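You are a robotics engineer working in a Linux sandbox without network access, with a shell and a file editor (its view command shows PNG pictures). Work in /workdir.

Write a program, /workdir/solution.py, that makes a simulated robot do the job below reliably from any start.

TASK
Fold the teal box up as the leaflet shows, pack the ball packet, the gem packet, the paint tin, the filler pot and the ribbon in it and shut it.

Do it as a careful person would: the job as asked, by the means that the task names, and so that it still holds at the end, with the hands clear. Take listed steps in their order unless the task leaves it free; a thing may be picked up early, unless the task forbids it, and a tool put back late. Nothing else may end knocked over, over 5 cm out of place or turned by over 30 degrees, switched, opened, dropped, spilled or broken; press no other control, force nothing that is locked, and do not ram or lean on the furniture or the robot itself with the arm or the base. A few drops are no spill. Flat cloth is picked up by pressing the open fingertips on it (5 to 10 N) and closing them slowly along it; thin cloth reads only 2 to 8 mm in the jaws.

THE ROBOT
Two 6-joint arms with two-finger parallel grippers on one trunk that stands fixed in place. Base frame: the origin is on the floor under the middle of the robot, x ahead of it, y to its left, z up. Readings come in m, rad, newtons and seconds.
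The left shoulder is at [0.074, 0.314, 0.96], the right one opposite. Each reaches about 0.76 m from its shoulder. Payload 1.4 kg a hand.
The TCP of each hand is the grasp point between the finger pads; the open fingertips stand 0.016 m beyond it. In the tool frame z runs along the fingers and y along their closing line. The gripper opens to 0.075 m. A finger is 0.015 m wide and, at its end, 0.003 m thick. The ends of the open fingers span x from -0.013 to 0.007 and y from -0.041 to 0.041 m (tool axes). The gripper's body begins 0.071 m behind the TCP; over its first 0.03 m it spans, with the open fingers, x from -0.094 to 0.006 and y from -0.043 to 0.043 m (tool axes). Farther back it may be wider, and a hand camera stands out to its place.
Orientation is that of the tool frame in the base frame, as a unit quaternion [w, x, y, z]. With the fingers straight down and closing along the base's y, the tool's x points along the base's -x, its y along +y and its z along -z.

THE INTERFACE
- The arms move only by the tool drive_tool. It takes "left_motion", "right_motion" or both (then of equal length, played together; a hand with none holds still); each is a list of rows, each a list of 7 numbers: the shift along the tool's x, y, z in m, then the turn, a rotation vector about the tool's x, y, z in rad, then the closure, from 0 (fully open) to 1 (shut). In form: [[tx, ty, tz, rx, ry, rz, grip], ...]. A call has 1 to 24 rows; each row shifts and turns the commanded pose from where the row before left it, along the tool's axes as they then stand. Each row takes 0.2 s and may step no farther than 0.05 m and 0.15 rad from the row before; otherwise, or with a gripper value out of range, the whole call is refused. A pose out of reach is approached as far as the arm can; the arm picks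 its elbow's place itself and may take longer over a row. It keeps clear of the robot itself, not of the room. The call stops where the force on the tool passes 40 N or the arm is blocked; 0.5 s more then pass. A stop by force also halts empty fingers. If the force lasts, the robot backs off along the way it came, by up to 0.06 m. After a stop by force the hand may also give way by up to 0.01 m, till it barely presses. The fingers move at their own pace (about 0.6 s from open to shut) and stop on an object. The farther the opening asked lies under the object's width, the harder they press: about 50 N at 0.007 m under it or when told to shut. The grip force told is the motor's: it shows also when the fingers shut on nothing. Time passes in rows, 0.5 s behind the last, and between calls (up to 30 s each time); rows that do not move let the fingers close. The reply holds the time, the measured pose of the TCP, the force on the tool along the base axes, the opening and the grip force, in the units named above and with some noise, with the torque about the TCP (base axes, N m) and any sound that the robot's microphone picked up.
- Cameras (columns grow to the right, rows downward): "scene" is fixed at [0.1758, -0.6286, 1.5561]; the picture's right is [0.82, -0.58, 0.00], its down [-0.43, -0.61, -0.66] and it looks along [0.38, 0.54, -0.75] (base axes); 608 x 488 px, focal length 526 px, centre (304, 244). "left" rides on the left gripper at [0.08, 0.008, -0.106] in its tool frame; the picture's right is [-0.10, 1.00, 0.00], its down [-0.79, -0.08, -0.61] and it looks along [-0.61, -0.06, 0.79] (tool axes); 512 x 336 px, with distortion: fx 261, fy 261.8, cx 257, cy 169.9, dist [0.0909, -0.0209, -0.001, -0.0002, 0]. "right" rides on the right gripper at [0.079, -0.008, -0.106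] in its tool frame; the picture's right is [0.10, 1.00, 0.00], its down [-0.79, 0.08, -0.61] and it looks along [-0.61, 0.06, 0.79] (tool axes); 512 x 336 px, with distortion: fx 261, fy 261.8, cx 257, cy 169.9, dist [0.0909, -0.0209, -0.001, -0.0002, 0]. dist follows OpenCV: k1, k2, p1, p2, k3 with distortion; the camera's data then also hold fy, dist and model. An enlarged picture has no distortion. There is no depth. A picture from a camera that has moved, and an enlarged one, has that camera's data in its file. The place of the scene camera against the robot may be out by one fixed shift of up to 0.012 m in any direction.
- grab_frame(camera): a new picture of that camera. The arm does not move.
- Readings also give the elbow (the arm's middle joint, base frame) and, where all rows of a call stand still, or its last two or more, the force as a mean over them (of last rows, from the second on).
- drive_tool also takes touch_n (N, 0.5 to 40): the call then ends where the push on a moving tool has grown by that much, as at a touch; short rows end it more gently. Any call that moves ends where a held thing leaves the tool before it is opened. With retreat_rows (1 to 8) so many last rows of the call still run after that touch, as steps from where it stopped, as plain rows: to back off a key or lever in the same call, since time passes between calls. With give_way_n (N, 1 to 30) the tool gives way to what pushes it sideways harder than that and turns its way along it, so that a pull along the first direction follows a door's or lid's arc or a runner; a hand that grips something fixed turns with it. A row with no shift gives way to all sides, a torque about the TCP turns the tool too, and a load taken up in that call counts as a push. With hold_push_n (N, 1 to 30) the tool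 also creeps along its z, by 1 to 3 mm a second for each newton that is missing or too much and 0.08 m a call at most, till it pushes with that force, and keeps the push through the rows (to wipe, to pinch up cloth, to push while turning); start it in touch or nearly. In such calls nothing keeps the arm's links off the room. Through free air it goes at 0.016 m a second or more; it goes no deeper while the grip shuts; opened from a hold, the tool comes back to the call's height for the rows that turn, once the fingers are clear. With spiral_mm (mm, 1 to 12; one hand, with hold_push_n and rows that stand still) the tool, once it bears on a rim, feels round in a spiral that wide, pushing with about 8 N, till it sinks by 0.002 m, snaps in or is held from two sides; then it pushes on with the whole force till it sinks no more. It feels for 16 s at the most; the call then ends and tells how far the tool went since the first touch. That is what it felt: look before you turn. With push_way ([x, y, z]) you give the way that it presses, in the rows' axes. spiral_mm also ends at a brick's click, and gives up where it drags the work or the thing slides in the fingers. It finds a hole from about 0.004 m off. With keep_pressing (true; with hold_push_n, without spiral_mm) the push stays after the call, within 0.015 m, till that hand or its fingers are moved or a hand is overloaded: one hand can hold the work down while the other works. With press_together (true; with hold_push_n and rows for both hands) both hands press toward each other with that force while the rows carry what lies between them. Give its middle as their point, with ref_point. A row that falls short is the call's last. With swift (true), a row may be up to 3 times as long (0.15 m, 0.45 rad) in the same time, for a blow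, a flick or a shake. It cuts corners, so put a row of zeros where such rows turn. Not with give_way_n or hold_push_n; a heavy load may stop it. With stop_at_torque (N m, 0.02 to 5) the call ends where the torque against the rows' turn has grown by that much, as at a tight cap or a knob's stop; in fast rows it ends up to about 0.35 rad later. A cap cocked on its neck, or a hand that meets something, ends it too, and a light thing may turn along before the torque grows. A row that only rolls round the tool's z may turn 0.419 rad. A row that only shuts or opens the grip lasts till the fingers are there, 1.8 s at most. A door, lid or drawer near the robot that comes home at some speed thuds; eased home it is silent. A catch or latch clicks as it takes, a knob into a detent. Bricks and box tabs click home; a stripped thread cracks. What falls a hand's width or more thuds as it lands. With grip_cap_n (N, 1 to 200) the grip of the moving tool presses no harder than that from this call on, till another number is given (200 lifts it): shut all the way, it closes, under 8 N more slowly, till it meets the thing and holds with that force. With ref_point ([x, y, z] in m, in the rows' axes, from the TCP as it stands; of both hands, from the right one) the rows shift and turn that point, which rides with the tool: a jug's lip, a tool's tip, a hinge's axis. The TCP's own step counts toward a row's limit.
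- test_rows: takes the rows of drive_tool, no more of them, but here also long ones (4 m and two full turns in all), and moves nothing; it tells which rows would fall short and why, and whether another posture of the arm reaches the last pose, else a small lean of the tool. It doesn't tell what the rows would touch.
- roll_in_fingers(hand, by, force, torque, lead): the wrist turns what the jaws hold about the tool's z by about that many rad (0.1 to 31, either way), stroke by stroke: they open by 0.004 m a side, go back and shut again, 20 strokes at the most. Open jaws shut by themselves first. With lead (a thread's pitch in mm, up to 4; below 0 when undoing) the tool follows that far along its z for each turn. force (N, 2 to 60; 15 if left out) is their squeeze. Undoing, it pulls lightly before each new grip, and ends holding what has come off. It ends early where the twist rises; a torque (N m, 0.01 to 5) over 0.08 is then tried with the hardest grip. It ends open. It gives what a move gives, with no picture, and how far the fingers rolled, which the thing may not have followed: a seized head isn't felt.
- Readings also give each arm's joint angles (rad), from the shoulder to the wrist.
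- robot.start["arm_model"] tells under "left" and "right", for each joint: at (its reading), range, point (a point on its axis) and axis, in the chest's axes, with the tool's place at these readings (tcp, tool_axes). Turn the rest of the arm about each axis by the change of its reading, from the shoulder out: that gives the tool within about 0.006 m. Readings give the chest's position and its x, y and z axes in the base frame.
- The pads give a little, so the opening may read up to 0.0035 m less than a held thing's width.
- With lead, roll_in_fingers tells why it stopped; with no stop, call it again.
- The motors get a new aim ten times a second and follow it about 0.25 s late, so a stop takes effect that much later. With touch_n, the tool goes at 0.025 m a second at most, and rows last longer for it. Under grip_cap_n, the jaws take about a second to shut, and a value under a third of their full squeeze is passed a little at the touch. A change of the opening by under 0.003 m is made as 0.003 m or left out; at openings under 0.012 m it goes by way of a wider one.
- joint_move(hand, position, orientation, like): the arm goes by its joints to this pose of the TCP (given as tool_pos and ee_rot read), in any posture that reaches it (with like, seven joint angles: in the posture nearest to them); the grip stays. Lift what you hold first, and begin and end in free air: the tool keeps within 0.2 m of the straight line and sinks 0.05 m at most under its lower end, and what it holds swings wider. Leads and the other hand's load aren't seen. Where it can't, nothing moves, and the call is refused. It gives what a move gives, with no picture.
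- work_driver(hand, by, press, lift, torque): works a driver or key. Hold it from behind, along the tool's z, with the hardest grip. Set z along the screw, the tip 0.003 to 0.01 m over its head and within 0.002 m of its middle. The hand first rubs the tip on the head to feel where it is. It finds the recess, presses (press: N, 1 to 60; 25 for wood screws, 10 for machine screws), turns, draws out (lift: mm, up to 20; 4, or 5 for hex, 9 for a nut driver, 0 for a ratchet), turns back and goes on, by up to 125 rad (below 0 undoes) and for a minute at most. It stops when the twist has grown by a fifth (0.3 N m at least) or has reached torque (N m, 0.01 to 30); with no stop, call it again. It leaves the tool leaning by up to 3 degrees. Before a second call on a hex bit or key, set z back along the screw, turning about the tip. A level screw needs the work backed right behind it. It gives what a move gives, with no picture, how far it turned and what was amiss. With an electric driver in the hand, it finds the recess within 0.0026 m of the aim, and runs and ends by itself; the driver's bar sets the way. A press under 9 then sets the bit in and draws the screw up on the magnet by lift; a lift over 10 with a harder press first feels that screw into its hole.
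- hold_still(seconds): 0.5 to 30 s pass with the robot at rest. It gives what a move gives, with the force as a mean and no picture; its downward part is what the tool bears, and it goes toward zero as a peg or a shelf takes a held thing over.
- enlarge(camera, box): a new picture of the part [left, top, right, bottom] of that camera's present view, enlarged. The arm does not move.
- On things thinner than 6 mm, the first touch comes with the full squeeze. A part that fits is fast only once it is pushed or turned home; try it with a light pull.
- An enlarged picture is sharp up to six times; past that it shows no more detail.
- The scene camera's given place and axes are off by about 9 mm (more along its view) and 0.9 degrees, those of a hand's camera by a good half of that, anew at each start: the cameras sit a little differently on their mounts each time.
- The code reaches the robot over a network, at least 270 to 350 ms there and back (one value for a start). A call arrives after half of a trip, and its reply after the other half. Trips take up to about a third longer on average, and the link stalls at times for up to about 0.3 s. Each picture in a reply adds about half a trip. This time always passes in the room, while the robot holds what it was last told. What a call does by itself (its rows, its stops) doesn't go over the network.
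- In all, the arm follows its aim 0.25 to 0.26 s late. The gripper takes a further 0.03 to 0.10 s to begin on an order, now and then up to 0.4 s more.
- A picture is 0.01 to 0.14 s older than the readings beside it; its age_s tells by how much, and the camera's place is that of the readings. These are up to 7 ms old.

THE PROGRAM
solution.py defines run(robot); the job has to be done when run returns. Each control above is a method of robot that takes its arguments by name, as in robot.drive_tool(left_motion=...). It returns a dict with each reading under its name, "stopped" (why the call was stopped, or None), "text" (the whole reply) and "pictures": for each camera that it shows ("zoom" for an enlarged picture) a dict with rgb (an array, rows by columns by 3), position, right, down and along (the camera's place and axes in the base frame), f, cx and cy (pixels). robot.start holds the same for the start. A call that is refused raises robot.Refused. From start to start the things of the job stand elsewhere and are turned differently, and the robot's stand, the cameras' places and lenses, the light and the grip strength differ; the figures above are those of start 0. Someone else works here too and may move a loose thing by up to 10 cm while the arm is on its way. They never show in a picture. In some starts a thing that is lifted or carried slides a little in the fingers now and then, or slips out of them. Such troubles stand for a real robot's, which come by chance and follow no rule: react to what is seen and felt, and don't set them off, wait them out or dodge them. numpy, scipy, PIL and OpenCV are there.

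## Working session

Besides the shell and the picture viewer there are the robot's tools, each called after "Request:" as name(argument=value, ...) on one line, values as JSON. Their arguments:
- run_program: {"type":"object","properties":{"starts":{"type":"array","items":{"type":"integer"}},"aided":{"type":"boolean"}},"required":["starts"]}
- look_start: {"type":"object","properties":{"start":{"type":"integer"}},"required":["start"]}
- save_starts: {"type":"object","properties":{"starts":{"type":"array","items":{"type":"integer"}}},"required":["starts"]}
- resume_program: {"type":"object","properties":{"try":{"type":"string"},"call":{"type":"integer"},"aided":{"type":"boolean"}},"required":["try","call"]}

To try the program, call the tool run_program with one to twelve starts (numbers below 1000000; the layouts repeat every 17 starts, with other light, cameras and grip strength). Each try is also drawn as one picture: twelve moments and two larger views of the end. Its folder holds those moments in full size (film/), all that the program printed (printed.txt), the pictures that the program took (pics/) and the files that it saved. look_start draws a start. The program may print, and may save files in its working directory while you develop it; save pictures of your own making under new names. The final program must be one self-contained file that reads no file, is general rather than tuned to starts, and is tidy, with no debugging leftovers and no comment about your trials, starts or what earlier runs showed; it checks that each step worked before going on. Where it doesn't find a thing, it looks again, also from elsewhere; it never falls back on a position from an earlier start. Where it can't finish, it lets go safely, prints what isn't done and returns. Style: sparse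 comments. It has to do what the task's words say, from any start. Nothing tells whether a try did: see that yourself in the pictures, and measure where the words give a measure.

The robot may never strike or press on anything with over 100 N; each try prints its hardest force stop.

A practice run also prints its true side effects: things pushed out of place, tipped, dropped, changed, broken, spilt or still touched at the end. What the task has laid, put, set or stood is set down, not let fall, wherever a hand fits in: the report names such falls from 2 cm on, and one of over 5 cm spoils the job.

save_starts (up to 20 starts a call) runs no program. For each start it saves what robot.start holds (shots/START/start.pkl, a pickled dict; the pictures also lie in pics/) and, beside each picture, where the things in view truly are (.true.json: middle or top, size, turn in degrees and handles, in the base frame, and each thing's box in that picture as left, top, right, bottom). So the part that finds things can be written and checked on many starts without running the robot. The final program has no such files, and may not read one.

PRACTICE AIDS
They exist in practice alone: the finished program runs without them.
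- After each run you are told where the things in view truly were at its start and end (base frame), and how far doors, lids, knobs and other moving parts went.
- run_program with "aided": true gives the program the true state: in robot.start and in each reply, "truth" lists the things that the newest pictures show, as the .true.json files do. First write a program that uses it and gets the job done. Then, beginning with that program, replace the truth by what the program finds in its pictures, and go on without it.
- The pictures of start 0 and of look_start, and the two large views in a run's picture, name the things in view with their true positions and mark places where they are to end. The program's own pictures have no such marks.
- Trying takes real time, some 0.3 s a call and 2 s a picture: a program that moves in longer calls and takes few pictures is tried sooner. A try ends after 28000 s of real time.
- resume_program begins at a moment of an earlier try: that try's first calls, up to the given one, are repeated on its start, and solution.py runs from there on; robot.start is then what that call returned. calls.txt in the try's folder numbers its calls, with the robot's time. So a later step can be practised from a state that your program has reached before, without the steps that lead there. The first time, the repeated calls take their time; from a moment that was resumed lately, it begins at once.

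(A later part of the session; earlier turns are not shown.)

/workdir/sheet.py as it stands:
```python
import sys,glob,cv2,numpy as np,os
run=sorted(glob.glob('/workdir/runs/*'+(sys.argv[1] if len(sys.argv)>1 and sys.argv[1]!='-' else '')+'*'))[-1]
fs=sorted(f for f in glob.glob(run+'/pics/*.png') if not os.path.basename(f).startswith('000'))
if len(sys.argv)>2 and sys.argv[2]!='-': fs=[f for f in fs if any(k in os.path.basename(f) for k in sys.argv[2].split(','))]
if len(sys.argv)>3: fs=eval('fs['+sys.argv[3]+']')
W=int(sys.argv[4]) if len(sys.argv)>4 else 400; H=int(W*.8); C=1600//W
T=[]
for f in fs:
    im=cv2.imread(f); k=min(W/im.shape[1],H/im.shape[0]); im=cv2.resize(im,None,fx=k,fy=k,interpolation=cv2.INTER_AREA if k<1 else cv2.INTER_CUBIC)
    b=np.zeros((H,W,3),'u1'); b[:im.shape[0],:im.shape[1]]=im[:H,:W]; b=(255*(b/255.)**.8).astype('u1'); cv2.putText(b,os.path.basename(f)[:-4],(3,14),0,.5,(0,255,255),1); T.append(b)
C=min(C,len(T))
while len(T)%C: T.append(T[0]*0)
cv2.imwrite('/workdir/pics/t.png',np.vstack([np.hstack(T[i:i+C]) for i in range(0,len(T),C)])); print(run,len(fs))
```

View /workdir/pics/t.png

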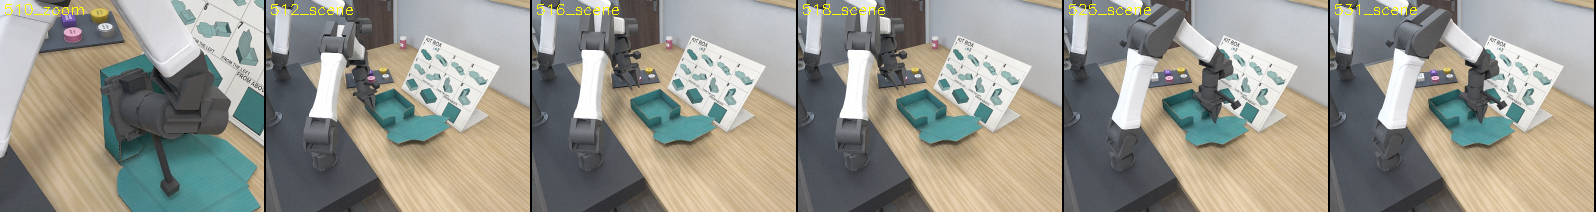

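```bash
cd /workdir; ls; wc -l src/*.py *.py; cat b.sh o.sh
```

```text
__pycache__
b.sh
cal0.py
cal1.py
cal2.py
dev_cal.py
dev_ear.py
dev_front.py
dev_lid.py
dev_motion.py
dev_pinch.py
dev_start.py
exp.py
fit0.py
fitcol.py
lag.py
mkstart.py
o.sh
ortho.py
outline.py
pics
rect2.py
rectleaf.py
runs
sheet.py
shots
solution.py
src
start0
stiff.py
  133 src/a_kin.py
   94 src/b_box.py
   48 src/c_see.py
   52 src/d_arm.py
   29 cal0.py
   22 cal1.py
   26 cal2.py
    1 dev_cal.py
   25 dev_ear.py
   48 dev_front.py
   39 dev_lid.py
   76 dev_motion.py
   54 dev_pinch.py
    3 dev_start.py
   14 exp.py
   32 fit0.py
   36 fitcol.py
    8 lag.py
    5 mkstart.py
   13 ortho.py
   55 outline.py
   18 rect2.py
   17 rectleaf.py
   13 sheet.py
  508 solution.py
   16 stiff.py
 1385 total
#!/bin/bash
cd /workdir; cat src/*.py "$@" > solution.py; python3 -m py_compile solution.py
#!/bin/bash
cd /workdir; python3 sheet.py "$@"; cat $(ls -d runs/* | tail -1)/out.txt
```

```bash
cd /workdir; cat src/a_kin.py src/b_box.py src/c_see.py src/d_arm.py
```

```text
import cv2
import numpy as np
from scipy.optimize import least_squares
from scipy.spatial.transform import Rotation

X, Y, Z = np.eye(3)
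RAD = np.pi / 180


def unit(v):
    v = np.asarray(v, float)
    return v / np.linalg.norm(v)


def rot(v):
    return cv2.Rodrigues(np.asarray(v, float))[0]


def rotvec(R):
    return Rotation.from_matrix(R).as_rotvec()


def frame(R=None, p=(0, 0, 0)):
    T = np.eye(4)
    if R is not None:
        T[:3, :3] = R
    T[:3, 3] = p
    return T


def inv(T):
    return frame(T[:3, :3].T, -T[:3, :3].T @ T[:3, 3])


def apply(T, p):
    return np.asarray(p, float) @ T[:3, :3].T + T[:3, 3]


def about(point, v):
    R = rot(v)
    return frame(R, point - R @ point)


def blend(A, B, s):
    R = A[:3, :3] @ rot(s * rotvec(A[:3, :3].T @ B[:3, :3]))
    return frame(R, (1 - s) * A[:3, 3] + s * B[:3, 3])


def gap(A, B):
    return np.linalg.norm(A[:3, 3] - B[:3, 3]), np.linalg.norm(rotvec(A[:3, :3].T @ B[:3, :3]))


def aim(z, x):
    """Tool axes with the fingers along z and the camera side as near x as may be."""
    z = unit(z)
    x = unit(x - z * (z @ x))
    return np.column_stack([x, np.cross(z, x), z])


def heading(a):
    return np.array([np.cos(a), np.sin(a), 0.0])


def read_pose(reply, hand):
    w, x, y, z = reply[hand + "_ee_rot"]
    return frame(Rotation.from_quat([x, y, z, w]).as_matrix(), reply[hand + "_tool_pos"])


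class Chain:
    """The six joints of one arm."""

    USED = [0, 1, 3, 4, 5, 6]

    def __init__(self, start, hand):
        model = start["arm_model"][hand]
        chest = np.array(start["chest position"])
        self.at = np.array(model["at"])[self.USED]
        self.range = np.array(model["range"])[self.USED]
        self.point = np.array(model["point"])[self.USED] + chest
        self.axis = np.array([unit(a) for a in np.array(model["axis"])[self.USED]])
        axes = np.array(model["tool_axes"])
        self.tool = frame(aim(axes[2], axes[0]), np.array(model["tcp"]) + chest)
        p, a = self.point, self.axis
        wrist = p[5] + a[5] * ((p[4] - p[5]) @ a[5])
        self.wrist = apply(inv(self.tool), wrist)
        self.offset = np.linalg.norm((p[1] - p[0])[:2])
        self.links = [np.linalg.norm(v) for v in (p[2] - p[1], p[3] - p[2], wrist - p[3])]
        radial = np.cross(a[1], Z)
        self.sign = np.array([a[0, 2], 1, 1, 1, -a[4] @ np.cross(a[1], unit(p[3] - wrist)),
                              a[5] @ self.tool[:3, 2]]).round()
        self.zero = np.zeros(6)
        self.zero = self.at - self.solve(self.tool)[0]

    def frames(self, q):
        T, out = np.eye(4), []
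        for point, axis, turn in zip(self.point, self.axis, q - self.at):
            T = T @ about(point, axis * turn)
            out.append(T)
        return out

    def forward(self, q):
        return self.frames(q)[-1] @ self.tool

    def torques(self, q, point, force, moment=(0, 0, 0)):
        """What the joints have to give for a force at a point of the tool."""
        frames = self.frames(q)
        at = apply(frames[-1] @ self.tool, point)
        return np.array([(T[:3, :3] @ a) @ (np.cross(at - apply(T, p), force) + moment)
                         for T, a, p in zip(frames, self.axis, self.point)])

    def solve(self, T):
        """Joint angles, the margin to the nearest limit (rad) and the arm's corner points."""
        wrist = apply(T, self.wrist)
        d = wrist - self.point[0]
        swing = np.arctan2(d[1], d[0])
        radial = heading(swing)
        normal = np.cross(Z, radial)
        z = T[:3, 2]
        u = unit(z - normal * (z @ normal))
        l1, l2, l3 = self.links
        shoulder = np.r_[self.point[0, :2], self.point[1, 2]] + self.offset * radial
        knuckle = wrist - l3 * u
        r, h = (knuckle - shoulder) @ radial, (knuckle - shoulder)[2]
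        c = (r * r + h * h - l1 * l1 - l2 * l2) / (2 * l1 * l2)
        bend = np.arccos(np.clip(c, -1, 1))
        rise = np.arctan2(h, r) + np.arctan2(l2 * np.sin(bend), l1 + l2 * np.cos(bend))
        pitch = rise - bend + np.pi / 2 - np.arctan2(u @ radial, -u[2])
        back = np.cross(normal, u)
        roll = np.arctan2(np.cross(back, T[:3, 0]) @ z, back @ T[:3, 0])
        q = self.zero + self.sign * [swing, -rise, bend, pitch, -np.arcsin(z @ normal), roll]
        margin = min((q - self.range[:, 0]).min(), (self.range[:, 1] - q).min(), 2 * (0.93 - c))
        elbow = shoulder + l1 * (np.cos(rise) * radial + np.sin(rise) * Z)
        return q, margin, np.array([shoulder, elbow, knuckle, wrist])


TABLE = 0.740
CARD = 0.0028


def mirrored(points):
    return [(-x, y) for x, y in points[::-1]]


def build_panels():
    """name: (parent, hinge point, hinge axis, outline) in the flat blank; x to the far side, y to the front."""
    def whole(half):
        return half + mirrored(half)

    ear = [(85.6, 83.5), (133, 83.5), (133, 122.5), (123.2, 142.3), (85.6, 142.3)]
    wing = [(76.5, -295), (122.7, -276.2), (122.7, -193.5), (114, -176.3), (104.3, -162), (95.4, -152.1),
            (86, -146.3), (76.5, -145)]
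    table = {
        "base": (None, (0, 0), X, whole([(81.5, -86.5), (81.5, 86.5)])),
        "front": ("base", (0, 86.5), X, whole([(83, 86.5), (83, 139.7)])),
        "top": ("front", (0, 139.7), X, whole([(78.8, 139.7), (78.5, 146.5)])),
        "inner": ("top", (0, 146.5), X, whole([(78.5, 146.5), (75.5, 196.5), (63, 196.5), (60, 199.5),
                                               (30, 199.5), (27, 196.5)])),
        "back": ("base", (0, -86.5), -X, whole([(81.7, -139.7), (81.7, -86.5)])),
        "lid": ("back", (0, -139.7), -X, whole([(78.2, -302.4), (78.2, -139.7)])),
        "flap": ("lid", (0, -302.4), -X, whole([(60.7, -345.3), (72.5, -302.4)])),
    }
    for side, s in (("far", 1), ("near", -1)):
        flip = (lambda p: p) if s > 0 else mirrored
        table[side] = ("base", (81.5 * s, 0), -s * Y, flip([(81.5, -83.5), (134.8, -83.5), (134.8, 83.5), (81.5, 83.5)]))
        table[side + " front ear"] = (side, (0, 83.5), X, flip(ear))
        table[side + " back ear"] = (side, (0, -83.5), -X, flip([(x, -y) for x, y in ear[::-1]]))
        table[side + " wing"] = ("lid", (76.5 * s, 0), -s * Y, flip(wing))
    return {name: (parent, np.r_[hinge, 0] / 1000, axis, np.array(outline) / 1000)
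            for name, (parent, hinge, axis, outline) in table.items()}


PANELS = build_panels()
NAMES = list(PANELS)
SLOTS = [np.array([(x0, 78.1), (x0, 83.1), (x0 + 37, 83.1), (x0 + 37, 78.1)]) / 1000 for x0 in (-63.5, 26.5)]


def inside(outline, p):
    a, b = outline, np.roll(outline, -1, 0)
    x, y = p[:, :1], p[:, 1:2]
    crossing = (a[:, 1] > y) != (b[:, 1] > y)
    at = a[:, 0] + (y - a[:, 1]) * (b[:, 0] - a[:, 0]) / (b[:, 1] - a[:, 1] + 1e-12)
    return (crossing & (x < at)).sum(1) % 2 == 1


def rim_samples(step=0.004):
    """Points along the cut edges and creases: panel, place, direction, and the panel across a crease or -1."""
    rows = []
    for i, name in enumerate(NAMES):
        parent, _, _, outline = PANELS[name]
        kin = [n for n in NAMES if n == parent or PANELS[n][0] == name]
        for loop in [outline] + (SLOTS if name == "base" else []):
            for a, b in zip(loop, np.roll(loop, -1, 0)):
                length = np.linalg.norm(b - a)
                n = int(length / step)
                d = (b - a) / length
                for p in a + np.outer((np.arange(n) + 0.5) / max(n, 1), b - a):
                    beyond = (p + 0.001 * np.array([d[1], -d[0]]))[None]
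                    across = [NAMES.index(k) for k in kin if inside(PANELS[k][3], beyond)[0]]
                    rows.append((i, *p, *d, across[0] if across else -1))
    rows = np.array(rows)
    zero = np.zeros(len(rows))
    return rows[:, 0].astype(int), np.c_[rows[:, 1:3], zero], np.c_[rows[:, 3:5], zero], rows[:, 5].astype(int)


RIM_PANEL, RIM_AT, RIM_WAY, RIM_ACROSS = rim_samples()


class Box:
    """Where the base lies and how far each crease is folded (rad)."""

    def __init__(self, x, y, yaw, fold=None):
        self.x, self.y, self.yaw = x, y, yaw
        self.fold = dict.fromkeys(NAMES[1:], 0.0) | (fold or {})

    @property
    def pose(self):
        return frame(rot(Z * self.yaw), [self.x, self.y, TABLE + CARD / 2])

    def folded(self, fold):
        return Box(self.x, self.y, self.yaw, self.fold | fold)

    def frames(self, pose=None):
        out = {"base": self.pose if pose is None else pose}
        for name in NAMES[1:]:
            parent, hinge, axis, _ = PANELS[name]
            out[name] = out[parent] @ about(hinge, axis * self.fold[name])
        return out


class View:
    """A picture with its lens; pose is where the camera was read to be."""

    def __init__(self, picture):
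        self.rgb = picture["rgb"]
        R = np.column_stack([picture["right"], picture["down"], picture["along"]])
        u, _, vt = np.linalg.svd(R)
        self.pose = frame(u @ vt, picture["position"])
        self.f = np.array([picture["f"], picture.get("fy", picture["f"])])
        self.centre = np.array([picture["cx"], picture["cy"]]) - 0.5
        self.dist = np.array(picture.get("dist", np.zeros(5)), float)
        self.size = np.array(self.rgb.shape[1::-1])
        self.soft = cv2.GaussianBlur(self.rgb.astype(np.float32), (0, 0), 0.7)

    def project(self, c):
        n = c[..., :2] / np.maximum(c[..., 2:], 1e-3)
        x, y = n[..., 0], n[..., 1]
        k1, k2, p1, p2, _ = self.dist
        r2 = np.minimum(x * x + y * y, 2.5)
        gain = 1 + k1 * r2 + k2 * r2 * r2
        out = np.stack([x * gain + 2 * p1 * x * y + p2 * (r2 + 2 * x * x),
                        y * gain + p1 * (r2 + 2 * y * y) + 2 * p2 * x * y], -1)
        return out * self.f + self.centre

    def rays(self, pixels):
        K = np.array([[self.f[0], 0, self.centre[0]], [0, self.f[1], self.centre[1]], [0, 0, 1]])
        n = cv2.undistortPoints(np.asarray(pixels, float).reshape(-1, 1, 2), K, self.dist)[:, 0]
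        return np.c_[n, np.ones(len(n))]

    def on_plane(self, pixels, height, pose):
        d = self.rays(pixels) @ pose[:3, :3].T
        return pose[:3, 3] + d * ((height - pose[2, 3]) / np.minimum(d[:, 2], -1e-3))[:, None]

    def holds(self, uv, margin=3):
        return ((uv > margin) & (uv < self.size - 1 - margin)).all(-1)

    def sample(self, uv, image=None):
        uv = uv.astype(np.float32)
        return cv2.remap(self.soft if image is None else image, uv[..., 0], uv[..., 1], cv2.INTER_LINEAR,
                         borderMode=cv2.BORDER_REPLICATE)


def tealness(rgb):
    """About 0.3 or more on the card, near 0 on grey, below 0 on wood."""
    r, g, b = np.moveaxis(np.asarray(rgb, np.float32), -1, 0)
    return (np.minimum(g, b + 0.25 * g) - r) / (g + 12)


HANDS = ("left", "right")
OPENING = 0.075
TIP = 0.016


class Arm:
    """Maps between the pose that the motors read and the pose that the hand truly has."""

    # joint offsets, base shift, camera shift and turn, give of shoulder and wrist under weight
    PRIOR = np.r_[np.zeros(15), 0.11 * RAD, 1.0 * RAD]
    SPREAD = np.r_[0.02, 0.04, 0.04, 0.08, 0.04, 0.03, [0.015] * 3, [0.004] * 3, [0.007] * 3, 0.04 * RAD, 0.4 * RAD]

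    def __init__(self, start, hand):
        self.hand = hand
        self.chain = Chain(start, hand)
        self.base = self.chain.point[0]
        self.mount = inv(read_pose(start, hand)) @ View(start["pictures"][hand]).pose
        self.errors = self.PRIOR.copy()
        self.errors[[1, 3]] = -0.02, 0.01

    def joint_error(self, T, e):
        shoulder, elbow, knuckle, wrist = self.chain.solve(T)[2]
        radial = unit((wrist - self.base) * [1, 1, 0])
        masses = np.array([1.4, 1.0, 0.47, 0.4, 0.7]) * 9.81
        reach = np.array([(shoulder + elbow) / 2, (elbow + knuckle) / 2, (knuckle + wrist) / 2, wrist,
                          apply(T, [-0.04, 0, -0.09])]) @ radial
        dq = e[:6].copy()
        dq[1] += e[15] * masses @ (reach - shoulder @ radial)
        dq[3] += e[16] * masses[2:] @ (reach[2:] - knuckle @ radial)
        return dq

    def true(self, read, e=None):
        e = self.errors if e is None else e
        q = self.chain.solve(read)[0]
        bent = self.chain.forward(q + self.joint_error(read, e)) @ inv(self.chain.forward(q))
        return frame(None, e[6:9]) @ bent @ read

    def to_read(self, T):
        read = T
        for _ in range(3):
            read = read @ inv(self.true(read)) @ T
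            read[:3, :3] = aim(read[:3, 2], read[:3, 0])
        return read

    def camera(self, view, e=None):
        e = self.errors if e is None else e
        return self.true(view.pose @ inv(self.mount), e) @ self.mount @ frame(rot(e[12:15]), e[9:12])

    def radial(self, p):
        return unit((p - self.base) * [1, 1, 0])
```

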